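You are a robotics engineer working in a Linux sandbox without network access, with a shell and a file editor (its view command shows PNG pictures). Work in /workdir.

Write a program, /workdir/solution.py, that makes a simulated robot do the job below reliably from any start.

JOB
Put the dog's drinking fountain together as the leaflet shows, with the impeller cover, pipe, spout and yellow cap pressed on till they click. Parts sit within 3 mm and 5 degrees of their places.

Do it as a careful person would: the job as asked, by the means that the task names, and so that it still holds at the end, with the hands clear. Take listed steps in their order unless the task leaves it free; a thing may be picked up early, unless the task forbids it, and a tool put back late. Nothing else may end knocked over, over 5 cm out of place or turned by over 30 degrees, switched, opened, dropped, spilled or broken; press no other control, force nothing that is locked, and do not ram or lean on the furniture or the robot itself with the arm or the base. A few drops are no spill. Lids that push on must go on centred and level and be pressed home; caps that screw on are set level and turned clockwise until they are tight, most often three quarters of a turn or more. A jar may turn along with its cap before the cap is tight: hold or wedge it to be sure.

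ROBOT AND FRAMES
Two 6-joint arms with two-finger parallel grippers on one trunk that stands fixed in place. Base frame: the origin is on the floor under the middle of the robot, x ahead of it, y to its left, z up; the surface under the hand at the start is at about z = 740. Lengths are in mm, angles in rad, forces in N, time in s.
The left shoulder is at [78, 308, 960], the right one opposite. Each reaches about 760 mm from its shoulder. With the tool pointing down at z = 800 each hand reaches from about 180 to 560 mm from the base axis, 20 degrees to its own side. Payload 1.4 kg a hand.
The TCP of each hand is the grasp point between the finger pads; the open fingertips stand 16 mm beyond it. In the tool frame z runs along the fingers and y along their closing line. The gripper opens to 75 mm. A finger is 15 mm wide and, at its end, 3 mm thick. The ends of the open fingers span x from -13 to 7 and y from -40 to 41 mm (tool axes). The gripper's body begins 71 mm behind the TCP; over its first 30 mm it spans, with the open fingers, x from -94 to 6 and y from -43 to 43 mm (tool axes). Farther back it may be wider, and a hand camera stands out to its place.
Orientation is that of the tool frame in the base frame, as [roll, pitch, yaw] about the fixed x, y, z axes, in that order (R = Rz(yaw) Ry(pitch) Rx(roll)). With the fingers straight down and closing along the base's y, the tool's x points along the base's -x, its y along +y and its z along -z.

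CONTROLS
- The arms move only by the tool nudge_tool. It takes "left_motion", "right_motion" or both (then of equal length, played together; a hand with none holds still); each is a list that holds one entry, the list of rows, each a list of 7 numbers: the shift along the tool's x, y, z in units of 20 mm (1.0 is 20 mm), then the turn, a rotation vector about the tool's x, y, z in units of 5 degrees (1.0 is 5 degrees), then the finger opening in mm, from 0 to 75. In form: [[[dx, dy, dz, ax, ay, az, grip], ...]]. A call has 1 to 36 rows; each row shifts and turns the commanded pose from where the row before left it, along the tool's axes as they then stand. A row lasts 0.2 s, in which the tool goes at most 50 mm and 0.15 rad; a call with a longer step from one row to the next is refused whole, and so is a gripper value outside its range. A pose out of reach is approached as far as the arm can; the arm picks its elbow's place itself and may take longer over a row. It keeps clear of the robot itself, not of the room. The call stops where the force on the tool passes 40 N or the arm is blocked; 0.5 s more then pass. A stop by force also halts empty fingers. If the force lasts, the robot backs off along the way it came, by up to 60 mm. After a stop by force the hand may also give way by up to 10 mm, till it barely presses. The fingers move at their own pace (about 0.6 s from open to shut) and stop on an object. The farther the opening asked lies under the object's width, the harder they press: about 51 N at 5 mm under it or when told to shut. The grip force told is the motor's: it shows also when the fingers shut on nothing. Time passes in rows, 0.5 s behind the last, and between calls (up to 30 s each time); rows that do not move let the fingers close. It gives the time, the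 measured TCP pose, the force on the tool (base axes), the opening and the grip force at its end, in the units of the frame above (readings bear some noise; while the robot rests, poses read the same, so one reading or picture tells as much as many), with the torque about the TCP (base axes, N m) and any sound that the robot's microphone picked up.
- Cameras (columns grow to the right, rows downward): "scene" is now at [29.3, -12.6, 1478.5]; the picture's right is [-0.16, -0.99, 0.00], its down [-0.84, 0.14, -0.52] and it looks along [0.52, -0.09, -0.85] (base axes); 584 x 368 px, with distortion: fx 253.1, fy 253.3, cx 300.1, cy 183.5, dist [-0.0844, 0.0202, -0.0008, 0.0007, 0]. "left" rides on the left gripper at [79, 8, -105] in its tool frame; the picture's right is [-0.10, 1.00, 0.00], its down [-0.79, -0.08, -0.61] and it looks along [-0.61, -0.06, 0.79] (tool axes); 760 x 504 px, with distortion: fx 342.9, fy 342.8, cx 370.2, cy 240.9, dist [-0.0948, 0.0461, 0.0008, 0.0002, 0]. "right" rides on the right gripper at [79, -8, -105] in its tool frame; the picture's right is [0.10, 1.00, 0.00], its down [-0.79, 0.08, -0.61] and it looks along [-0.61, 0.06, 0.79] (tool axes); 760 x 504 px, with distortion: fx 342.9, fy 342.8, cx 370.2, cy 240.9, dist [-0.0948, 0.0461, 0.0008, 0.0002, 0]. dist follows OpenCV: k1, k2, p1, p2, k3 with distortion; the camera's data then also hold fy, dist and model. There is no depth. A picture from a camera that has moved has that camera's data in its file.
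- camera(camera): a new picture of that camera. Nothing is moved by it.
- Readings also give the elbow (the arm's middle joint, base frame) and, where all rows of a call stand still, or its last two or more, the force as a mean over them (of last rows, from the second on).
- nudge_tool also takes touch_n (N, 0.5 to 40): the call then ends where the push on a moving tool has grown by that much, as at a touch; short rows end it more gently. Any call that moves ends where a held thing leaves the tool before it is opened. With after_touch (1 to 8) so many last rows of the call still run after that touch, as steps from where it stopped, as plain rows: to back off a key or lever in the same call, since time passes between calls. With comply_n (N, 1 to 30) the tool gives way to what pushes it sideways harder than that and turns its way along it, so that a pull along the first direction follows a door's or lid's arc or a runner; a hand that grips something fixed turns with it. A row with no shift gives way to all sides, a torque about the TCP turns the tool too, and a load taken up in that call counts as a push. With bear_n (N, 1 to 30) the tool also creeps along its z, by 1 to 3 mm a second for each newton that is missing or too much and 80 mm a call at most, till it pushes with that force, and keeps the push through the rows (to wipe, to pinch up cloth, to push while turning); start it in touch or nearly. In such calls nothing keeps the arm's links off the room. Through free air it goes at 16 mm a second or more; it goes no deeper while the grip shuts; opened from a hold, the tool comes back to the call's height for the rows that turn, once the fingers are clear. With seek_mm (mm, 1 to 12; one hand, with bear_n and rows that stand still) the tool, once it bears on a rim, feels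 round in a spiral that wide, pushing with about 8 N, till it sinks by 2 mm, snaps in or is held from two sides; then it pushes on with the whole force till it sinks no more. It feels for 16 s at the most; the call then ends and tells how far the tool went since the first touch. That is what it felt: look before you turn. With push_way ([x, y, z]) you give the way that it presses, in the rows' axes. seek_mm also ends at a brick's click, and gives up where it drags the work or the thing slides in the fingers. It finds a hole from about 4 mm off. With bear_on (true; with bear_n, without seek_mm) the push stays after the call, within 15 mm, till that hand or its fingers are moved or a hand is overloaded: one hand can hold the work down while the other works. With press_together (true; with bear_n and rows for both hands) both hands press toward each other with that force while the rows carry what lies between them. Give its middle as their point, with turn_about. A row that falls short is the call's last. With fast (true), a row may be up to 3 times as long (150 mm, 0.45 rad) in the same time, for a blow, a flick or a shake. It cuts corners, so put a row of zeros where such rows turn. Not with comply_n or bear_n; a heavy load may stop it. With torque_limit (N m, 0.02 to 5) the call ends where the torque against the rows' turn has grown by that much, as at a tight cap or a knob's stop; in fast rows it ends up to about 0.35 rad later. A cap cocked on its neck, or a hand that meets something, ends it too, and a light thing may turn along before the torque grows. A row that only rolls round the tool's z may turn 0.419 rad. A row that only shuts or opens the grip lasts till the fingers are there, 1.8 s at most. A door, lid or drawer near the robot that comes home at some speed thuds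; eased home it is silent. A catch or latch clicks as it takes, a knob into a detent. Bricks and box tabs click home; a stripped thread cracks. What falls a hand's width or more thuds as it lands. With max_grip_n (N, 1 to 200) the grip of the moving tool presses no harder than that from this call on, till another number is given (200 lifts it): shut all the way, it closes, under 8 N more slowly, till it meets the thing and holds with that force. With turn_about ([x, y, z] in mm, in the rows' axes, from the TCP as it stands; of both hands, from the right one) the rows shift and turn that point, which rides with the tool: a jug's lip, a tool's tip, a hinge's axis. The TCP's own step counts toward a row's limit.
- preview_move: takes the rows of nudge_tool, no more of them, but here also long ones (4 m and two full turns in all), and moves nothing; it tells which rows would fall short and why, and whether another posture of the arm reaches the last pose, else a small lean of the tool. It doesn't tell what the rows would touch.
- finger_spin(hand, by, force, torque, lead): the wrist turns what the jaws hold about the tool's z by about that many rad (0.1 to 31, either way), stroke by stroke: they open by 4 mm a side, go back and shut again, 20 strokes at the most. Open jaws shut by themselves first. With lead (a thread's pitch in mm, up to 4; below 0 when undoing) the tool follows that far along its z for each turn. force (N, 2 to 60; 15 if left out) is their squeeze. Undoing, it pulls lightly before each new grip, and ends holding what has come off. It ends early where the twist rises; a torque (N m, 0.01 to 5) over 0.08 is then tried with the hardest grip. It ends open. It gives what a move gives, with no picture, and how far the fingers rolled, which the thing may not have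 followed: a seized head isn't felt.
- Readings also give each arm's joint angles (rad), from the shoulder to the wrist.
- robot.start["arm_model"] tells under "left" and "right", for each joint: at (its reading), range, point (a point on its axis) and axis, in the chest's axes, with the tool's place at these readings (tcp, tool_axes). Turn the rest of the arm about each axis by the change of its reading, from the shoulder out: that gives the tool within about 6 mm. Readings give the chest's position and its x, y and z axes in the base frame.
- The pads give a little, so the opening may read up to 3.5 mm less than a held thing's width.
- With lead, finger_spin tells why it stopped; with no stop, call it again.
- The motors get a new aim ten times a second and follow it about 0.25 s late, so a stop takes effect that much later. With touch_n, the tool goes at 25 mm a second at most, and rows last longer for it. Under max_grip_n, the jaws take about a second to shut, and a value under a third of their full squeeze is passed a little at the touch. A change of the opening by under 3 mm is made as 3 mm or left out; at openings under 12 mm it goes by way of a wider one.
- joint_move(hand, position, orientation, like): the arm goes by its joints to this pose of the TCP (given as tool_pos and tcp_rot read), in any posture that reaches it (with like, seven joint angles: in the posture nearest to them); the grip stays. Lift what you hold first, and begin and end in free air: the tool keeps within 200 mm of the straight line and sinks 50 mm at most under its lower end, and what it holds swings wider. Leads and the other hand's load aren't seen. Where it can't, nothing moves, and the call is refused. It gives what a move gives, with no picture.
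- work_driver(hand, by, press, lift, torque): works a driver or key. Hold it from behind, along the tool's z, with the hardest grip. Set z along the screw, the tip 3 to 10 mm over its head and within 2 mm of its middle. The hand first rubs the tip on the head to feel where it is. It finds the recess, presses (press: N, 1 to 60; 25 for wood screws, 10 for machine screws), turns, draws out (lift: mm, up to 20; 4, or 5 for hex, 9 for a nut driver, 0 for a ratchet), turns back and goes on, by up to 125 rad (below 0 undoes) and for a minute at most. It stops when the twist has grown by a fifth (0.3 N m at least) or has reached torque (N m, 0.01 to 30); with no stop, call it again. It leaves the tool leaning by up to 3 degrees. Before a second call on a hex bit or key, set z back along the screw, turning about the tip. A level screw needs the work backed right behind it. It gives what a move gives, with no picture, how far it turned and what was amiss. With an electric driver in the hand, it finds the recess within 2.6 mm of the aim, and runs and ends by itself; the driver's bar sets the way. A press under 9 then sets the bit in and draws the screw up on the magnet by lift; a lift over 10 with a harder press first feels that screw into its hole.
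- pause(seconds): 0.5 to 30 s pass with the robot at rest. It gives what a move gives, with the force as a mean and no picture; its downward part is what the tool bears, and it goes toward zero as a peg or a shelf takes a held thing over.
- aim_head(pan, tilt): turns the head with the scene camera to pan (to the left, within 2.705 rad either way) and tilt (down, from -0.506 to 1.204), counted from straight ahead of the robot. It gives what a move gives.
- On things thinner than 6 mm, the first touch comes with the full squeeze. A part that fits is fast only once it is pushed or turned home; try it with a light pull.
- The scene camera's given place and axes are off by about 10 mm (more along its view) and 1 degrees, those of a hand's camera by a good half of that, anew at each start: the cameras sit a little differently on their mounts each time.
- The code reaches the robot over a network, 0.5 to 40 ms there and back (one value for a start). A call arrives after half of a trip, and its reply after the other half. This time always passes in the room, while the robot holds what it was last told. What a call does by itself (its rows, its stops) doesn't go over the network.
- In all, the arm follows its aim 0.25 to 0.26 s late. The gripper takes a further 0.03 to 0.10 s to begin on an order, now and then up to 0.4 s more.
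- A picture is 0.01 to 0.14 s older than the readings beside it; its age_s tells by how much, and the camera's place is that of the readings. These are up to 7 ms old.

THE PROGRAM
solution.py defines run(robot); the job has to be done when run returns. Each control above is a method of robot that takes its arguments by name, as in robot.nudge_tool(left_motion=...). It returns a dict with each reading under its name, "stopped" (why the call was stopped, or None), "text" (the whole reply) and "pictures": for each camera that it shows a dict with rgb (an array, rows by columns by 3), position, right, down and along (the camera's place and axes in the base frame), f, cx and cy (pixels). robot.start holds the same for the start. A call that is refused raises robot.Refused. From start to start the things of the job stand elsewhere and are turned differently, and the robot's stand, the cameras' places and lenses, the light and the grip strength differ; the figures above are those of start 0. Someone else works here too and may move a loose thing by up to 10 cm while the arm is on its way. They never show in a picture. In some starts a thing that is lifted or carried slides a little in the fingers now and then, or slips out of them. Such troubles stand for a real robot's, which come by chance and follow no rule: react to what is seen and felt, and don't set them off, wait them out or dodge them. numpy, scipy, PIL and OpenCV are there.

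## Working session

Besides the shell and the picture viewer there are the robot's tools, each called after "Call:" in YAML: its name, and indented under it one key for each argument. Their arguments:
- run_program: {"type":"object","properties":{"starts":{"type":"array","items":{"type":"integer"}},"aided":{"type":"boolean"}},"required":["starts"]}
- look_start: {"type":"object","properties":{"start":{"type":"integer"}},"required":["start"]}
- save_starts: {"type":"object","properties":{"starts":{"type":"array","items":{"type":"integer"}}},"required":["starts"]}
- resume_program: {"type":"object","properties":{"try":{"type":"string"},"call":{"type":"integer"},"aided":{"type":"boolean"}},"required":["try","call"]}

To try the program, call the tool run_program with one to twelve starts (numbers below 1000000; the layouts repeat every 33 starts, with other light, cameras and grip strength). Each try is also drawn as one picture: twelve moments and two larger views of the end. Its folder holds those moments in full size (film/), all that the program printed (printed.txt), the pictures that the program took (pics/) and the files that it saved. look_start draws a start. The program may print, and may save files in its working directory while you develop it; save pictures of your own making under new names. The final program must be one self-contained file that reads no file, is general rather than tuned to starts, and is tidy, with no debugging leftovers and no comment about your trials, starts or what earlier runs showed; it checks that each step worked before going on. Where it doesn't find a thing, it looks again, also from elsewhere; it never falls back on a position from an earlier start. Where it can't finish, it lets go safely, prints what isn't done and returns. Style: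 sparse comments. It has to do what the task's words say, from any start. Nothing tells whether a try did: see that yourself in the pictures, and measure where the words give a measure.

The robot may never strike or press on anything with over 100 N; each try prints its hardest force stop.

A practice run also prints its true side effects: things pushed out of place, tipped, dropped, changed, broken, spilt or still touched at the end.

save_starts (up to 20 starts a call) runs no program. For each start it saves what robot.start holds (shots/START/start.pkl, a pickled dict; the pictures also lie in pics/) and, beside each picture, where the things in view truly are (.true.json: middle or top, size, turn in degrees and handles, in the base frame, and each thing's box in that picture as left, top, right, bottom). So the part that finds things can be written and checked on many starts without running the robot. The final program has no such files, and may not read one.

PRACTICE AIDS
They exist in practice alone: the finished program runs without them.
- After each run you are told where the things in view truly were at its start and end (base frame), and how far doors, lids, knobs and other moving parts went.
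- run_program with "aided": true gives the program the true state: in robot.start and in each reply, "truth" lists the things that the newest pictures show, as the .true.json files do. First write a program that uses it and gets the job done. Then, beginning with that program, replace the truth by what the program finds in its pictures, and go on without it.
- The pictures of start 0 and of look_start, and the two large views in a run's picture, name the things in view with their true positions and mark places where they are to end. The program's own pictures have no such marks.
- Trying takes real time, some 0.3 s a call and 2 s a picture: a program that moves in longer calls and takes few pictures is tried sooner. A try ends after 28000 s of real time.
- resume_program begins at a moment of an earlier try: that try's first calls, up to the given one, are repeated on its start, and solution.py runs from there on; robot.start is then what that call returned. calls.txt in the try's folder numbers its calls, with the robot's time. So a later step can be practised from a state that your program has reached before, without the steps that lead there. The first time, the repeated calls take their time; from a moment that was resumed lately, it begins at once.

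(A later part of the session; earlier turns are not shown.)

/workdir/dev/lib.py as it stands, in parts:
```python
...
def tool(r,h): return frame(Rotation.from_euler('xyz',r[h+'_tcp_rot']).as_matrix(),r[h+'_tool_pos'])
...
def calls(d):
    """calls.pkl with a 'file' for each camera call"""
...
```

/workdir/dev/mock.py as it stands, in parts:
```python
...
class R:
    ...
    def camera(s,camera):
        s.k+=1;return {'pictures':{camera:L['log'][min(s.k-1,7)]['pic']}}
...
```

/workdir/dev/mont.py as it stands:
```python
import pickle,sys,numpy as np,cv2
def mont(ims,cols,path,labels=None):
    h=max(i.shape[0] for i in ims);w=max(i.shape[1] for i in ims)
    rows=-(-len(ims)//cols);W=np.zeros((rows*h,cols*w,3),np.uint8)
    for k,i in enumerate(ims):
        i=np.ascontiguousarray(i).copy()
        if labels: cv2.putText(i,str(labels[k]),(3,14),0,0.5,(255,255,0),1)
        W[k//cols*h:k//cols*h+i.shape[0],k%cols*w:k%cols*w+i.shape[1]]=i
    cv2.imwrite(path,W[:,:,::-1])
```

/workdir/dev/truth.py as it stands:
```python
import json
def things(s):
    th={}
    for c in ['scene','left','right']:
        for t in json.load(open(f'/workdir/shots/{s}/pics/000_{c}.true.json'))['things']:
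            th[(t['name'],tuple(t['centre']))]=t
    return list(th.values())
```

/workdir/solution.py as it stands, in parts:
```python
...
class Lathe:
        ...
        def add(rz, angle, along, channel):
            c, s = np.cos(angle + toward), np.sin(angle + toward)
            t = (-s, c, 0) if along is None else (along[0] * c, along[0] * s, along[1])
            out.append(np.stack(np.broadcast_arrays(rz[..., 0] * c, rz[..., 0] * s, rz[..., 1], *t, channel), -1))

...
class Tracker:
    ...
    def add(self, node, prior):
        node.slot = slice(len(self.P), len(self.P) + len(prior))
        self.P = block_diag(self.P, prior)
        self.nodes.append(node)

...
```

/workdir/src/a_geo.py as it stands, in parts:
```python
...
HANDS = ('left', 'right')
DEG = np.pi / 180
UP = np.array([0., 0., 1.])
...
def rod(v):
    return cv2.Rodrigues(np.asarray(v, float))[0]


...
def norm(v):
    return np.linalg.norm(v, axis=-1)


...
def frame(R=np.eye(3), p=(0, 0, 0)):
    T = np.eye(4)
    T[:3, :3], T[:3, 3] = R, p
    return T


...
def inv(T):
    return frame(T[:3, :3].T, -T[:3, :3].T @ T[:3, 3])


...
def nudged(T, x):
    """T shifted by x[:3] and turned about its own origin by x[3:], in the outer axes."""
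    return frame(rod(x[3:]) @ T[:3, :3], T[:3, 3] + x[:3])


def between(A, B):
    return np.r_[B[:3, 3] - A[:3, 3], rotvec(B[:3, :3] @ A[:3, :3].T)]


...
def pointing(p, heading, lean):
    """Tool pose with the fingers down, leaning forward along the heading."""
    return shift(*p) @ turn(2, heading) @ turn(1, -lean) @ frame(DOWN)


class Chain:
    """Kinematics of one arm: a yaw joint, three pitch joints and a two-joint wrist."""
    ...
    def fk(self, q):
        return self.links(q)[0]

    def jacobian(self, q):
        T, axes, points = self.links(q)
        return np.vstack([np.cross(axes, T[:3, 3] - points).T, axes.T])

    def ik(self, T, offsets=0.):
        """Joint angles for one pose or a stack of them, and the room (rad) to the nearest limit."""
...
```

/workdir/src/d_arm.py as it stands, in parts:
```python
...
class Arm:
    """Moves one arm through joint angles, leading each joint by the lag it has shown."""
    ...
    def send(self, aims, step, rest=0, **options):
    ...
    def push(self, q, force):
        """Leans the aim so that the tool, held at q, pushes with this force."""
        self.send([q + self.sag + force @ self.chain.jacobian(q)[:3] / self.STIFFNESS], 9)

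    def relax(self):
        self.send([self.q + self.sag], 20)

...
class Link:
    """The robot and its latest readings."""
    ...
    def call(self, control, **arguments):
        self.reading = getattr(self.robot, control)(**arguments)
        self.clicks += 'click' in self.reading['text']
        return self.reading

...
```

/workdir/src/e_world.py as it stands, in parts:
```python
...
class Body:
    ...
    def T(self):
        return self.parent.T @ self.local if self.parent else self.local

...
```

```bash
cd /workdir; cat > dev/t31.py <<'E'
from lib import *
np.set_printoptions(precision=1)
d=sys.argv[1];L=calls(d);ch={h:Chain(L[0][2],h) for h in HANDS};last={h:ch[h].ik(tool(L[0][2],h))[0] for h in HANDS};la=dict(last);A=[];B=[]
for n,(name,kw,r) in enumerate(L):
    if name!='nudge_tool':continue
    h=[h for h in HANDS if h+'_motion' in kw][0];q=ch[h].ik(tool(r,h))[0];aim=r['_aim'][h];J=ch[h].jacobian(q)
    tau=-(np.r_[r[h+'_ft_force'],np.array(r[h+'_wrist_torque'])*1000]@J)/1000
    A.append(aim-q);B.append(tau)
    if int(sys.argv[2])<=n<=int(sys.argv[3]):print(n,h[0],'daim',1000*(aim-la[h]),'dq',1000*(q-last[h]),'lag',1000*(aim-q),'sag',1000*r['_sag'][h])
    last[h]=q;la[h]=aim
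A=np.array(A);B=np.array(B);print([np.polyfit(A[:,i],B[:,i],1).round(1) for i in range(6)])
E
python3 dev/t31.py 013_start22 14 33; python3 dev/t31.py 013_start17 83 101
```

```text
15 l daim [-303.2 -822.4 1037.5 -226.   -12.4 -116. ] dq [-291.8 -805.7 1012.1 -204.7  -15.5 -106.1] lag [-13.7  -5.8  18.2 -10.4  -5.9 -17.1] sag [ 0.4  0.4  1.1  0.  -2.5 -1.2]
17 l daim [-406.    87.9  -63.3   29.7  -27.9 -113.4] dq [-418.2   65.5  -29.4   17.   -24.6 -123.3] lag [ -1.5  16.6 -15.7   2.3  -9.2  -7.1] sag [-4.7  0.7  6.7 -2.  -2.1 -6.4]
18 r daim [1625.7  955.2 -961.  -170.7    6.   235.1] dq [1624.4  957.7 -989.5 -157.1    0.3  236.8] lag [  3.8 -13.2  45.7 -24.7  -1.5   4.3] sag [ 5.8 -0.1  2.1 -1.2 -1.6  8.6]
20 r daim [  -5.3   12.1  286.3 -299.6   25.2  105.1] dq [   1.6   -1.8  309.  -311.    17.7  105.3] lag [ -3.2   0.6  23.  -13.3   6.    4.1] sag [ 4.  -9.4 24.7 -8.3 -1.4  5.6]
22 r daim [ -1.9  35.9  30.2 -66.3  -1.9  -4.2] dq [ -3.6  36.5  36.7 -70.5  -2.    1.4] lag [-1.5  0.1 16.6 -9.2  6.1 -1.5] sag [ 0.  -7.9 21.3 -6.7 -0.   4. ]
24 r daim [ -3.9 -14.7  -2.3   8.6  -9.   -2. ] dq [-0.7 -3.3  6.   1.4  0.2 -0.5] lag [ -4.6 -11.3   8.3  -2.   -3.1  -3. ] sag [ 0.  -7.9 21.3 -6.7 -0.   4. ]
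26 r daim [ 0.3  3.2 -3.3  0.4  2.1  0.3] dq [-1.8  1.1  0.8 -2.1 -0.9  0.2] lag [-2.5 -9.1  4.2  0.5 -0.  -2.8] sag [ 0.  -7.9 21.3 -6.7 -0.   4. ]
27 r daim [0. 0. 0. 0. 0. 0.] dq [-2.2 -2.7  0.5  4.1 -1.6 -1.1] lag [-0.3 -6.4  3.7 -3.6  1.6 -1.7] sag [ 0.  -7.9 21.3 -6.7 -0.   4. ]
28 r daim [  2.5 -37.6 -18.7  63.5  -0.    6.9] dq [  3.9 -27.4 -10.9  57.6   1.7   6.4] lag [ -1.6 -16.6  -4.1   2.3  -0.1  -1.3] sag [ 0.  -7.9 21.3 -6.7 -0.   4. ]
30 r daim [-398.8 -478.5  448.6    7.7  -14.9 -103.3] dq [-406.7 -472.7  429.8   16.8  -14.5 -106.5] lag [  6.3 -22.4  14.7  -6.8  -0.5   1.9] sag [-1.4 -8.7 12.3 -6.4 -0.2  0.9]
32 r daim [   4.5  166.7  192.7 -346.7   11.    -2.1] dq [   6.1  145.   208.4 -355.1    4.8   -0.9] lag [ 4.7 -0.7 -0.9  1.6  5.6  0.7] sag [  2.8 -11.7  10.6  -2.8   1.8   1.9]
[array([ 5.5, -0. ]), array([-13.4,   0. ]), array([26.2,  0.1]), array([-21.5,   0.2]), array([-9.9,  0. ]), array([-0.1, -0. ])]
83 l daim [ 574.3  265.  -835.1  567.8   12.4  859.5] dq [ 574.6  265.8 -868.9  591.9   11.9  852.5] lag [ -4.9 -15.1  40.1 -25.2   2.9   4.1] sag [-4.6 -4.7  5.2 -2.5  2.2 -3. ]
85 l daim [  -5.2    0.5  254.1 -255.9  -15.8    5.5] dq [  -4.   -17.4  272.  -262.7   -9.3    6. ] lag [ -6.    2.8  22.3 -18.5  -3.6   3.7] sag [ -5.2 -12.4  22.6 -14.5   1.2  -0.7]
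87 l daim [ -3.2   4.7  -5.5  -0.9 -13.2 -10.8] dq [ -4.9  -0.7  14.4 -12.  -11.4  -5.1] lag [-4.3  8.1  2.4 -7.4 -5.4 -1.9] sag [ -5.1  -8.2  21.2 -14.9   0.3   0.2]
89 l daim [ -1.6   6.2 -11.5  13.   -4.7   2.5] dq [-1.3  7.6 -9.7  7.4 -3.4  0.5] lag [-4.6  6.7  0.6 -1.8 -6.7  0. ] sag [ -4.3  -0.2  11.5 -10.1  -1.    0.4]
91 l daim [ 1.7  2.7 -9.6  8.1 -1.9  0.5] dq [  1.6   2.7 -11.5   6.1   1.7  -0.3] lag [ -4.5   6.7   2.5   0.2 -10.4   0.9] sag [-4.  -0.1  7.4 -7.4 -2.2 -0. ]
93 l daim [ -1.1  25.1  47.7 -69.2  -4.8   0. ] dq [ -2.6  24.1  35.3 -52.4  -7.2   1.1] lag [ -3.    7.7  14.9 -16.7  -8.   -0.2] sag [-4.7  0.5  6.3 -5.3 -7.4  0.6]
94 l daim [-1.6 37.3 12.5  3.8  8.5  0.9] dq [ -1.5   1.6   2.7  -1.9 -11.    1.3] lag [ -3.2  43.3  24.7 -11.   11.5  -0.7] sag [-4.7  0.5  6.3 -5.3 -7.4  0.6]
95 l daim [ 0.  27.7 13.2 -4.7  4.9  0.1] dq [ 0.6 14.4 -2.6 -2.8 -1.7  0.2] lag [ -3.8  56.6  40.5 -13.   18.1  -0.8] sag [-4.7  0.5  6.3 -5.3 -7.4  0.6]
96 l daim [ 0.  27.7 13.2 -4.7  4.9  0.1] dq [ -1.7 -10.3  19.4 -16.3  -0.7   0.7] lag [-2.2 94.7 34.2 -1.4 23.7 -1.4] sag [-4.7  0.5  6.3 -5.3 -7.4  0.6]
97 l daim [ 0.  27.7 13.2 -4.7  4.9  0.1] dq [  0.   11.9 -14.9  13.7  -5.6   2.4] lag [ -2.2 110.5  62.3 -19.8  34.1  -3.7] sag [-4.7  0.5  6.3 -5.3 -7.4  0.6]
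98 l daim [ 0.  27.7 13.2 -4.7  4.9  0.1] dq [-3.7  1.6  3.5 -0.2 -7.7 -0. ] lag [  1.4 136.6  72.  -24.4  46.7  -3.6] sag [-4.7  0.5  6.3 -5.3 -7.4  0.6]
99 l daim [ 0.  27.7 13.2 -4.7  4.9  0.1] dq [-0.3 -0.6  6.8 -2.5 -3.4  2.4] lag [  1.7 165.   78.3 -26.6  55.   -5.9] sag [-4.7  0.5  6.3 -5.3 -7.4  0.6]
100 l daim [  -6.4 -164.4  -71.9   21.3  -62.4    6.5] dq [ -4.4 -13.4   3.3  -4.2 -14.1  -1.4] lag [-0.3 14.   3.  -1.1  6.7  1.9] sag [-4.7  0.5  6.3 -5.3 -7.4  0.6]
101 l daim [0. 0. 0. 0. 0. 0.] dq [ 0.5  2.   7.6 -1.4  2.7  1.9] lag [-0.8 12.  -4.5  0.3  4.1  0.1] sag [-4.7  0.5  6.3 -5.3 -7.4  0.6]
[array([13.3,  0. ]), array([74.9, -0.1]), array([49.6,  0. ]), array([25.6,  0. ]), array([11.1,  0. ]), array([3.9, 0. ])]
```

```bash
cd /workdir; cat > dev/t32.py <<'E'
from lib import *
from scipy.optimize import least_squares
np.set_printoptions(precision=1)
for d in sys.argv[1:]:
  L=calls(d);st=L[0][2]
  for h in HANDS:
    ch=Chain(st,h);last=ch.ik(tool(st,h))[0];q0=last;D=[];at=np.array(st['arm_model'][h]['at'])[Chain.JOINTS];qr=np.array(st[h+'_joint angles'])[Chain.JOINTS]
    for n,(name,kw,r) in enumerate(L):
        if name!='nudge_tool' or h+'_motion' not in kw:continue
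        q=ch.ik(tool(r,h))[0];rows=np.array(kw[h+'_motion'][0])
        if abs(rows[:,:6]).max()>1e-6 and norm(np.array(r[h+'_ft_force']))<4 and not 92<n<102:
            k=min(len(rows),4);T=ch.fk(r['_aim'][h])
            for row in rows[::-1][:k]:T=T@inv(frame(rod(row[3:6]*5*DEG),row[:3]*20))
            D.append((n,r['_aim'][h],q,r['_aim'][h]-ch.ik(T)[0] if len(rows)>4 else q-last,np.array(r[h+'_joint angles'])[Chain.JOINTS]))
        last=q
    if len(D)<7:continue
    T0=ch.fk(q0)
    def res(x,lagonly=False):
        E=nudged(T0,x[:6]*[1,1,1,.001,.001,.001])@inv(T0);o=[]
        for n,aim,q,tr,qq in D:
            lag=ch.ik(E@ch.fk(aim))[0]-q
            o.append(1000*lag if lagonly else 1000*lag-x[6:12]-np.clip(1000*tr*Arm.GIVE,-abs(x[12:18]),abs(x[12:18])))
        return np.array(o)
    s=least_squares(lambda x:np.r_[res(x).ravel(),.1*x[:12]],np.r_[np.zeros(12),np.ones(6)*5],loss='soft_l1',f_scale=2)
    print(d,h,len(D),'xi',s.x[:6],'sag',s.x[6:12],'fric',s.x[12:],'rms',res(s.x).std(0))
    print('   at-q0',1000*(at-q0),'reading-q0',1000*(qr-q0),'xi from at',between(T0,ch.fk(at-qr+q0))*[1,1,1,1000,1000,1000])
    if 'v' in os.environ:
        for (n,aim,q,tr,qq),l in zip(D,res(s.x,True)):print('   ',n,'tr',1000*tr,'lag',l,'q-read',1000*(q-qq),'elbow %.2f'%q[2])
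E
python3 dev/t32.py 013_start17; v=1 python3 dev/t32.py 013_start22
```

```text
013_start17 left 22 xi [ 0.5 -0.8 -0.4 -2.4  5.5 -2.2] sag [-2.3  7.5 -4.9  2.6 -3.8 -1.1] fric [-0.   4.   3.8  4.   3.   2.8] rms [3.5 5.1 7.  4.9 4.2 4.6]
   at-q0 [ 1.1 -0.  -0.5  0.9 -0.6  0.4] reading-q0 [ 0.6  0.  -0.2 -0.1 -1.1  1.2] xi from at [-0.2  0.1  0.1  0.8  0.3 -1.3]
013_start17 right 18 xi [-1.4  0.5  1.2  3.1 -1.  -2.7] sag [ 2.3 -6.3 -0.9  2.7 -2.   7.6] fric [5.1 6.5 6.4 4.9 2.5 8.4] rms [3.4 3.6 5.2 4.8 2.7 3.1]
   at-q0 [-0.  -1.7  1.4 -0.5 -0.1 -0.5] reading-q0 [ 1.2 -1.6  1.2 -0.6 -0.5 -1.2] xi from at [ 0.2 -0.3 -0.  -0.5 -0.1 -1.9]
013_start22 right 9 xi [-2.5 -0.5 -2.5 -1.1  3.5 -1.8] sag [  1.4  -8.2  20.  -12.6   0.2   4.4] fric [-0.6  8.3 11.6  6.7  4.6 -0.4] rms [3.1 4.2 6.4 4.2 3.8 2.6]
   at-q0 [-0.5 -0.1 -0.2  0.4 -0.3 -0.6] reading-q0 [-0.1  0.9 -0.9 -0.4 -0.3  0.5] xi from at [-0.2 -0.4  0.2 -0.3  0.4  0.7]
    1 tr [-147.9 -236.5  240.8  -85.3   13.9 -515.8] lag [  1.4 -12.7  31.8 -21.3   4.9   4.6] q-read [ 0.1  0.5 -0.3  0.1  0.2 -1.3] elbow 1.81
    5 tr [-365.5   41.9  -70.1   26.7  -13.6 -138.4] lag [ 6.6  2.8  9.7 -4.4 -3.2  9.3] q-read [ 0.7  1.  -0.4  0.2 -0.2 -1.4] elbow 0.93
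    7 tr [-230.  -546.4  720.2 -186.4   -7.8  -81.1] lag [ -3.5 -17.6  32.8 -17.3  -4.8   1.7] q-read [ 1.4 -0.9 -0.2 -1.2  1.2 -0.2] elbow 1.79
    20 tr [   1.6   -1.8  309.  -311.    17.7  105.3] lag [ -0.   -1.6  39.  -24.4   4.8   9.7] q-read [-1.6  1.  -1.8 -0.2  0.3 -2.1] elbow 1.11
    22 tr [ -3.6  36.5  36.7 -70.5  -2.    1.4] lag [  1.8  -1.5  31.6 -19.9   4.9   4.1] q-read [-1.2  0.5 -0.1 -0.7 -0.7 -0.7] elbow 1.14
    24 tr [-0.7 -3.3  6.   1.4  0.2 -0.5] lag [ -1.4 -13.   23.6 -12.9  -4.2   2.6] q-read [ 0.  -0.9  0.9 -1.2 -0.5 -1.2] elbow 1.15
    26 tr [-1.8  1.1  0.8 -2.1 -0.9  0.2] lag [  0.7 -10.9  19.6 -10.5  -1.1   2.8] q-read [-0.8  0.3  1.7 -3.3 -1.5 -1.1] elbow 1.15
    28 tr [  3.9 -27.4 -10.9  57.6   1.7   6.4] lag [  1.6 -19.   12.1  -8.8  -1.3   4.3] q-read [-0.2  1.1  0.3 -0.6 -1.4 -0.8] elbow 1.14
    32 tr [   5.6  128.   140.4 -271.3    6.1   -1.6] lag [ 7.1 -1.2 13.9 -9.3  5.5  5.3] q-read [ 0.3  0.4  1.4 -1.9 -2.  -0.1] elbow 1.78
```

```bash
cd /workdir; cat > dev/e6.py <<'E'

import pickle,time
def run(robot):
    link=Link(robot);a=Arm(link,'right');rng=np.random.default_rng(1);rec=[]
    def note(tag):rec.append((tag,a.aim.copy(),{k:v for k,v in link.reading.items() if k not in('pictures','truth')}))
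    def watch():
        note('move')
        for k in range(3):link.call('pause',seconds=.5);note('pause')
        time.sleep(1.5);r=robot.camera(camera='right')
        if 'right_tool_pos' in r:link.reading=r;note('camera')
        link.call('pause',seconds=.5);note('late')
    a.grip=0.
    T=pointing([380,-200,950],.2,.15);link.call('joint_move',hand='right',position=T[:3,3].tolist(),orientation=Rotation.from_matrix(T[:3,:3]).as_euler('xyz').tolist());a.aim=a.chain.ik(T)[0];watch()
    for p,l in (([520,-120,900],.4),([300,-400,900],0),([420,-60,930],.25)):
        a.send([a.chain.ik(pointing(p,.3,l))[0]],40);watch()
        for dz,step in ((-40,25),(-15,8)):
            p=np.add(p,[0,0,dz]);a.send([a.chain.ik(pointing(p,.3,l))[0]],step);watch()
        for s in (3,1.5,1,1):
            a.send([a.chain.ik(pointing(p+s*rng.normal(size=3),.3,l))[0]],10);watch()
    for hd,l in ((0,.45),(1.0,.35)):
        a.send([a.chain.ik(pointing([400,-250,900],hd,l))[0]],40);a.send([a.chain.ik(pointing([400,-250,790],hd,l))[0]],40)
        a.send([a.chain.ik(pointing([400,-250,758],hd,l))[0]],8);note('touch');q=a.q
        for f in (6,12,18,24):a.push(q,-f*UP);note('push')
        a.relax();note('relax')
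    a.send([a.chain.ik(pointing([400,-250,900],0,.2))[0]],40)
    pickle.dump((robot.start,rec),open('rec.pkl','wb'))
E
cat src/a_geo.py src/d_arm.py dev/e6.py > solution.py; python3 -m py_compile solution.py; python3 - <<'E'
import sys;sys.path.insert(0,'dev')
from lib import *
L=calls('013_start17');print(L[18][2].keys(),L[18][2]['text'][:300]);print(L[95][2]['text'])
st=L[0][2];c=Chain(st,'right')
for p,hd,l in (([380,-200,950],.2,.15),([520,-120,900],.3,.4),([300,-400,900],.3,0),([420,-60,930],.3,.25),([400,-250,900],1,.35),([400,-250,758],1,.35),([400,-250,758],0,.45)):print(c.ik(pointing(p,hd,l)))
print([(t['name'],t['centre']) for t in things(22) if t['centre'][1]<-100])
E
```

```text
dict_keys(['stopped', 'text', 'taken', 'truth', 'pictures', '_aim', '_sag', '_state']) taken
time_s: 118.8
left_tool_pos: [381.1, -35.5, 795.0]
left_tcp_rot: [3.127, -0.068, -2.969]
left_ft_force: [-3.3, 2.3, 9.9]
left_wrist_torque: [0.05, -0.16, -0.09]
left_width: 32.5
left_finger_force: 49.4
left_joint angles: [0.717, 1.101, 0.0, 0.899, 1.196, 1.527, 0.89]
left_elbow: [251.8, 132.0, 1078.9]
right_tool_pos: [250.6, -417.5, 986.5]
right_tcp_rot: [3.129, 0.075, 2.759]
right_ft_force: [0.6, -1.2, -0.1]
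right_wrist_torque: [-0.02, 0.01, -0.04]
right_width: 49.9
right_finger_force: 0.1
right_joint angles: [-0.539, -0.084, 0.0, 1.869, 1.285, 1.546, -0.157]
right_elbow: [57.9, -299.0, 1222.9]
left joints allow a turn about the tool's z of: [2.967, -1.047]
chest position: [-0.3, -0.2, 960.0]
chest axes: [[1.0, 0.0, 0.0001], [0.0, 1.0, 0.0], [-0.0001, 0.0, 1.0]]
head pan, tilt: [-0.075, 1.127]
heard: snap
(array([0.3 , 0.27, 1.62, 1.1 , 1.59, 0.1 ]), np.float64(0.4341606263053339))
(array([0.38, 0.7 , 1.2 , 0.84, 1.6 , 0.07]), np.float64(0.3317964562606519))
(array([-0.3 ,  0.14,  2.  ,  1.  ,  1.57, -0.6 ]), np.float64(0.5334837113992126))
(array([0.59, 0.58, 1.26, 1.06, 1.64, 0.28]), np.float64(0.3596809835539826))
(array([ 0.11,  0.21,  1.9 ,  0.8 ,  1.3 , -0.86]), np.float64(0.6783107938699632))
(array([ 0.11,  0.51,  2.14,  0.26,  1.3 , -0.86]), np.float64(0.800990919856766))
(array([ 0.16,  0.44,  2.32, -0.06,  1.64,  0.15]), np.float64(0.7358252310499669))
[('foam ring', [297.0, -229.0, 761.0]), ('drinking dish', [465.0, -439.0, 760.0]), ('dome spout', [482.0, -222.0, 763.0]), ('spout cap', [269.0, -330.0, 757.0]), ('drying board', [388.0, -328.0, 744.0])]
```

```bash
cd /workdir; ls; ls src dev; wc -l src/*; cat src/a_geo.py src/d_arm.py; cat dev/e6.py
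```

```text
__pycache__
dev
out
pics
runs
shots
solution.py
src
start0
dev:
__pycache__
ba.py
ba2.py
base.py
build.sh
e1.py
e2.py
e3.py
e4.py
e5.py
e6.py
head.py
kin.py
layouts.py
layouts2.py
lib.py
mk.sh
mock.py
mont.py
pics.py
replay.py
shapes0.py
shapes1.py
t1.py
t10.py
t11.py
t12.py
t13.py
t14.py
t2.py
t20.py
t21.py
t22.py
t23.py
t24.py
t25.py
t26.py
t27.py
t3.py
t30.py
t31.py
t32.py
t4.py
t5.py
t6.py
t7.py
t8.py
t9.py
truth.py
vis.py
z_debug.py

src:
a_geo.py
b_shapes.py
c_vision.py
d_arm.py
e_world.py
f_scene.py
g_plan.py
h_job.py
  146 src/a_geo.py
  261 src/b_shapes.py
  181 src/c_vision.py
   94 src/d_arm.py
  155 src/e_world.py
  293 src/f_scene.py
  195 src/g_plan.py
  227 src/h_job.py
 1552 total
"""Puts the dog's drinking fountain together."""
from functools import lru_cache
from itertools import islice

import cv2
import numpy as np
from scipy import ndimage
from scipy.linalg import block_diag
from scipy.spatial.transform import Rotation

HANDS = ('left', 'right')
DEG = np.pi / 180
UP = np.array([0., 0., 1.])
DOWN = np.diag([-1., 1., -1.])


# ---------------------------------------------------------------- frames

def rod(v):
    return cv2.Rodrigues(np.asarray(v, float))[0]


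def rotvec(R):
    return Rotation.from_matrix(R).as_rotvec()


def norm(v):
    return np.linalg.norm(v, axis=-1)


def unit(v):
    return v / (norm(v)[..., None] + 1e-12)


def skew(v):
    return np.cross(np.eye(3), v)


def frame(R=np.eye(3), p=(0, 0, 0)):
    T = np.eye(4)
    T[:3, :3], T[:3, 3] = R, p
    return T


def shift(*p):
    return frame(p=p)


def turn(axis, angle):
    return frame(rod(np.eye(3)[axis] * angle))


def inv(T):
    return frame(T[:3, :3].T, -T[:3, :3].T @ T[:3, 3])


def app(T, X):
    return X @ T[:3, :3].T + T[:3, 3]


def nudged(T, x):
    """T shifted by x[:3] and turned about its own origin by x[3:], in the outer axes."""
    return frame(rod(x[3:]) @ T[:3, :3], T[:3, 3] + x[:3])


def between(A, B):
    return np.r_[B[:3, 3] - A[:3, 3], rotvec(B[:3, :3] @ A[:3, :3].T)]


def lever(d):
    """Carries a small motion over to a point that lies d away."""
    A = np.eye(6)
    A[:3, 3:] = -skew(d)
    return A


def tilt(T):
    return np.arccos(np.clip(T[2, 2], -1, 1))


def aligned(T, axis=UP):
    """T turned the shortest way till its z lies along axis."""
    c = np.cross(T[:3, 2], axis)
    if norm(c) < 1e-9:
        c = T[:3, 0] * 1e-9
    return frame(rod(c / norm(c) * np.arctan2(norm(c), T[:3, 2] @ axis)) @ T[:3, :3], T[:3, 3])


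def pointing(p, heading, lean):
    """Tool pose with the fingers down, leaning forward along the heading."""
    return shift(*p) @ turn(2, heading) @ turn(1, -lean) @ frame(DOWN)


class Chain:
    """Kinematics of one arm: a yaw joint, three pitch joints and a two-joint wrist."""
    JOINTS = [0, 1, 3, 4, 5, 6]

    def __init__(self, start, hand):
        m = start['arm_model'][hand]
        self.limits = np.array(m['range'])[self.JOINTS]
        self.axes = np.array(m['axis'])[self.JOINTS]
        self.points = np.array(m['point'])[self.JOINTS] + start['chest position']
        self.home = frame(Rotation.from_matrix(np.array(m['tool_axes']).T).as_matrix(),
                          np.add(m['tcp'], start['chest position']))
        self.home, self.axes, self.points = self.links(-np.array(m['at'])[self.JOINTS])
        self.axes, self.home[:3, :3] = np.rint(self.axes), np.rint(self.home[:3, :3])
        self.points[1:, 1] = self.points[0, 1]
        self.points[4] = self.points[5] = self.points[5, 0], self.points[0, 1], self.points[5, 2]
        self.base = self.points[0, :2]

    def links(self, q):
        T, axes, points = np.eye(4), [], []
        for a, p, angle in zip(self.axes, self.points, q):
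            axes.append(T[:3, :3] @ a)
            points.append(app(T, p))
            R = rod(unit(a) * angle)
            T = T @ frame(R, p - R @ p)
        return T @ self.home, np.array(axes), np.array(points)

    def fk(self, q):
        return self.links(q)[0]

    def jacobian(self, q):
        T, axes, points = self.links(q)
        return np.vstack([np.cross(axes, T[:3, 3] - points).T, axes.T])

    def ik(self, T, offsets=0.):
        """Joint angles for one pose or a stack of them, and the room (rad) to the nearest limit."""
        P, side = self.points, self.axes[0, 2]
        R = T[..., :3, :3]
        w = T[..., :3, 3] + R @ app(inv(self.home), P[5]) - [*self.base, P[1, 2]]
        yaw = np.arctan2(w[..., 1], w[..., 0])
        ahead = np.cos(yaw)[..., None] * R[..., 0, :] + np.sin(yaw)[..., None] * R[..., 1, :]
        across = np.cos(yaw) * R[..., 1, 2] - np.sin(yaw) * R[..., 0, 2]
        pitch = np.arctan2(ahead[..., 2], R[..., 2, 2]) % (2 * np.pi)
        pin = np.cos(pitch)[..., None] * ahead - np.sin(pitch)[..., None] * R[..., 2, :]
        upper, fore, palm = (complex(*(P[j] - P[i])[[2, 0]]) for i, j in ((1, 2), (2, 3), (3, 5)))
        goal = w[..., 2] + 1j * (np.hypot(w[..., 0], w[..., 1]) - P[1, 0] + P[0, 0]) - palm * np.exp(1j * pitch)
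        c = (abs(goal) ** 2 - abs(upper) ** 2 - abs(fore) ** 2) / (2 * abs(upper * fore))
        bend = np.arccos(np.clip(c, -1, 1))
        elbow = bend - np.angle(fore / upper)
        shoulder = np.angle(goal / (upper + fore * np.exp(1j * elbow)))
        q = np.stack([side * yaw, shoulder, elbow, pitch - shoulder - elbow, np.arccos(np.clip(side * across, -1, 1)),
                      np.arctan2(-side * pin[..., 1], pin[..., 0])], -1) - offsets
        room = np.minimum(q - self.limits[:, 0], self.limits[:, 1] - q).min(-1)
        return q, np.minimum(room, np.where(c < 1, bend / 2, 1 - c) - 0.15)


# ---------------------------------------------------------------- arms

class Stopped(Exception):
    pass


class Arm:
    """Moves one arm through joint angles, leading each joint by the lag it has shown."""
    GIVE = np.array([1., 2., .6, .6, 2., 1.])
    STIFFNESS = np.array([80., 80., 80., 40., 40., 40.]) * 1000

    def __init__(self, link, hand):
        self.link, self.hand = link, hand
        self.chain = Chain(link.robot.start, hand)
        self.aim = self.q
        self.grip = 75.
        self.sag = np.zeros(6)
        self.friction = np.array([.003, .007, .005, .006, .004, .004])

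    def read(self, name):
        return np.array(self.link.reading[f'{self.hand}_{name}'], float)

    @property
    def pose(self):
        return frame(Rotation.from_euler('xyz', self.read('tcp_rot')).as_matrix(), self.read('tool_pos'))

    @property
    def q(self):
        return self.chain.ik(self.pose)[0]

    @property
    def width(self):
        return float(self.read('width'))

    def send(self, aims, step, rest=0, **options):
        poses, last = [self.chain.fk(self.aim)], self.aim
        for aim in aims:
            d = between(poses[-1], self.chain.fk(aim))
            n = int(max(norm(d[:3]) / step, norm(d[3:]) * 330 / step, abs(aim - last).max() * 200 / step)) + 1
            poses += [self.chain.fk(q) for q in np.linspace(last, aim, n + 1)[1:]]
            last = aim
        steps = [inv(a) @ b for a, b in zip(poses, poses[1:])] + [np.eye(4)] * rest
        rows = [[*map(float, s[:3, 3] / 20), *map(float, rotvec(s[:3, :3]) / (5 * DEG)), self.grip] for s in steps]
        self.aim = last
        for i in range(0, len(rows), 36):
            reply = self.link.call('nudge_tool', **{self.hand + '_motion': [rows[i:i + 36]]}, **options)
            if reply['stopped']:
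                self.aim = self.q + self.sag
                raise Stopped(reply['stopped'])

    def lag(self, travel):
        return self.sag + np.clip(self.GIVE * travel, -self.friction, self.friction)

    def move(self, path, step=36., free=True):
        aims, travel = [], 0
        for a, b in zip([self.q, *path], path):
            travel = b - a + np.where(travel * (b - a) > 0, travel, 0)
            aims.append(b + self.lag(travel))
        self.send(aims, step)
        if free:
            q = self.q
            travel = travel + q - path[-1]
            miss = self.aim - q - self.lag(travel)
            sense = np.sign(travel) * (abs(self.GIVE * travel) > self.friction)
            self.friction = np.clip(self.friction + 0.08 * sense * np.clip(miss, -.01, .01), .001, .025)
            self.sag = self.sag + 0.45 * miss

    def push(self, q, force):
        """Leans the aim so that the tool, held at q, pushes with this force."""
        self.send([q + self.sag + force @ self.chain.jacobian(q)[:3] / self.STIFFNESS], 9)

    def relax(self):
        self.send([self.q + self.sag], 20)

    def fingers(self, width, force=None):
        self.grip = float(np.clip(width, 0, 75))
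        self.send([], 1, rest=1, **({'max_grip_n': force} if force else {}))


class Link:
    """The robot and its latest readings."""

    def __init__(self, robot):
        self.robot, self.reading, self.clicks = robot, robot.start, 0

    def call(self, control, **arguments):
        self.reading = getattr(self.robot, control)(**arguments)
        self.clicks += 'click' in self.reading['text']
        return self.reading

    def picture(self, hand):
        return self.robot.camera(camera=hand)['pictures'][hand]

import pickle,time
def run(robot):
    link=Link(robot);a=Arm(link,'right');rng=np.random.default_rng(1);rec=[]
    def note(tag):rec.append((tag,a.aim.copy(),{k:v for k,v in link.reading.items() if k not in('pictures','truth')}))
    def watch():
        note('move')
        for k in range(3):link.call('pause',seconds=.5);note('pause')
        time.sleep(1.5);r=robot.camera(camera='right')
        if 'right_tool_pos' in r:link.reading=r;note('camera')
        link.call('pause',seconds=.5);note('late')
    a.grip=0.
    T=pointing([380,-200,950],.2,.15);link.call('joint_move',hand='right',position=T[:3,3].tolist(),orientation=Rotation.from_matrix(T[:3,:3]).as_euler('xyz').tolist());a.aim=a.chain.ik(T)[0];watch()
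    for p,l in (([520,-120,900],.4),([300,-400,900],0),([420,-60,930],.25)):
        a.send([a.chain.ik(pointing(p,.3,l))[0]],40);watch()
        for dz,step in ((-40,25),(-15,8)):
            p=np.add(p,[0,0,dz]);a.send([a.chain.ik(pointing(p,.3,l))[0]],step);watch()
        for s in (3,1.5,1,1):
            a.send([a.chain.ik(pointing(p+s*rng.normal(size=3),.3,l))[0]],10);watch()
    for hd,l in ((0,.45),(1.0,.35)):
        a.send([a.chain.ik(pointing([400,-250,900],hd,l))[0]],40);a.send([a.chain.ik(pointing([400,-250,790],hd,l))[0]],40)
        a.send([a.chain.ik(pointing([400,-250,758],hd,l))[0]],8);note('touch');q=a.q
        for f in (6,12,18,24):a.push(q,-f*UP);note('push')
        a.relax();note('relax')
    a.send([a.chain.ik(pointing([400,-250,900],0,.2))[0]],40)
    pickle.dump((robot.start,rec),open('rec.pkl','wb'))
```

Call:
run_program:
  starts: [22]
  aided: true

```text
start 22: the program ran to its end; ended at 171 s after 149 calls; force stops 0; side effects: none; picture: runs/014_start22/film.png
truly, at the start (base frame, mm): fountain basin middle [382.0, -36.0, 786.0], turned 54.0 degrees; pump motor middle [294.0, 145.0, 763.0], turned -90.0 degrees; pump impeller middle [299.0, 192.0, 763.0], turned 98.0 degrees; foam ring middle [297.0, -229.0, 761.0], turned -89.0 degrees; filter plate middle [467.0, 324.0, 761.0], turned -57.0 degrees; carbon filter middle [267.0, 378.0, 758.0], turned -66.0 degrees; carbon filter middle [299.0, 304.0, 758.0], turned 24.0 degrees; drinking dish middle [465.0, -439.0, 760.0], turned 85.0 degrees; impeller cover middle [446.0, 150.0, 764.0], turned 74.0 degrees; riser pipe middle [489.0, 140.0, 788.0], turned -90.0 degrees; dome spout middle [482.0, -222.0, 763.0], turned -89.0 degrees; spout cap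 middle [269.0, -330.0, 757.0], turned 23.0 degrees; drying board middle [389.0, 250.0, 744.0], turned -90.0 degrees; drying board middle [388.0, -328.0, 744.0], turned -89.0 degrees; leaflet middle [684.0, -52.0, 873.0], turned -93.0 degrees
truly, at the end (base frame, mm): fountain basin middle [382.0, -36.0, 786.0], turned 54.0 degrees; pump motor middle [294.0, 145.0, 763.0], turned -90.0 degrees; pump impeller middle [299.0, 192.0, 763.0], turned 98.0 degrees; foam ring middle [297.0, -229.0, 761.0], turned -89.0 degrees; filter plate middle [467.0, 324.0, 761.0], turned -57.0 degrees; carbon filter middle [267.0, 378.0, 758.0], turned -66.0 degrees; carbon filter middle [299.0, 304.0, 758.0], turned 24.0 degrees; drinking dish middle [465.0, -439.0, 760.0], turned 85.0 degrees; impeller cover middle [446.0, 150.0, 764.0], turned 74.0 degrees; riser pipe middle [489.0, 140.0, 788.0], turned -90.0 degrees; dome spout middle [482.0, -222.0, 763.0], turned -89.0 degrees; spout cap middle [269.0, -330.0, 757.0], turned 23.0 degrees; drying board middle [388.0, -328.0, 744.0], turned -89.0 degrees; drying board middle [389.0, 250.0, 744.0], turned -90.0 degrees; leaflet middle [684.0, -52.0, 873.0], turned -93.0 degrees
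```

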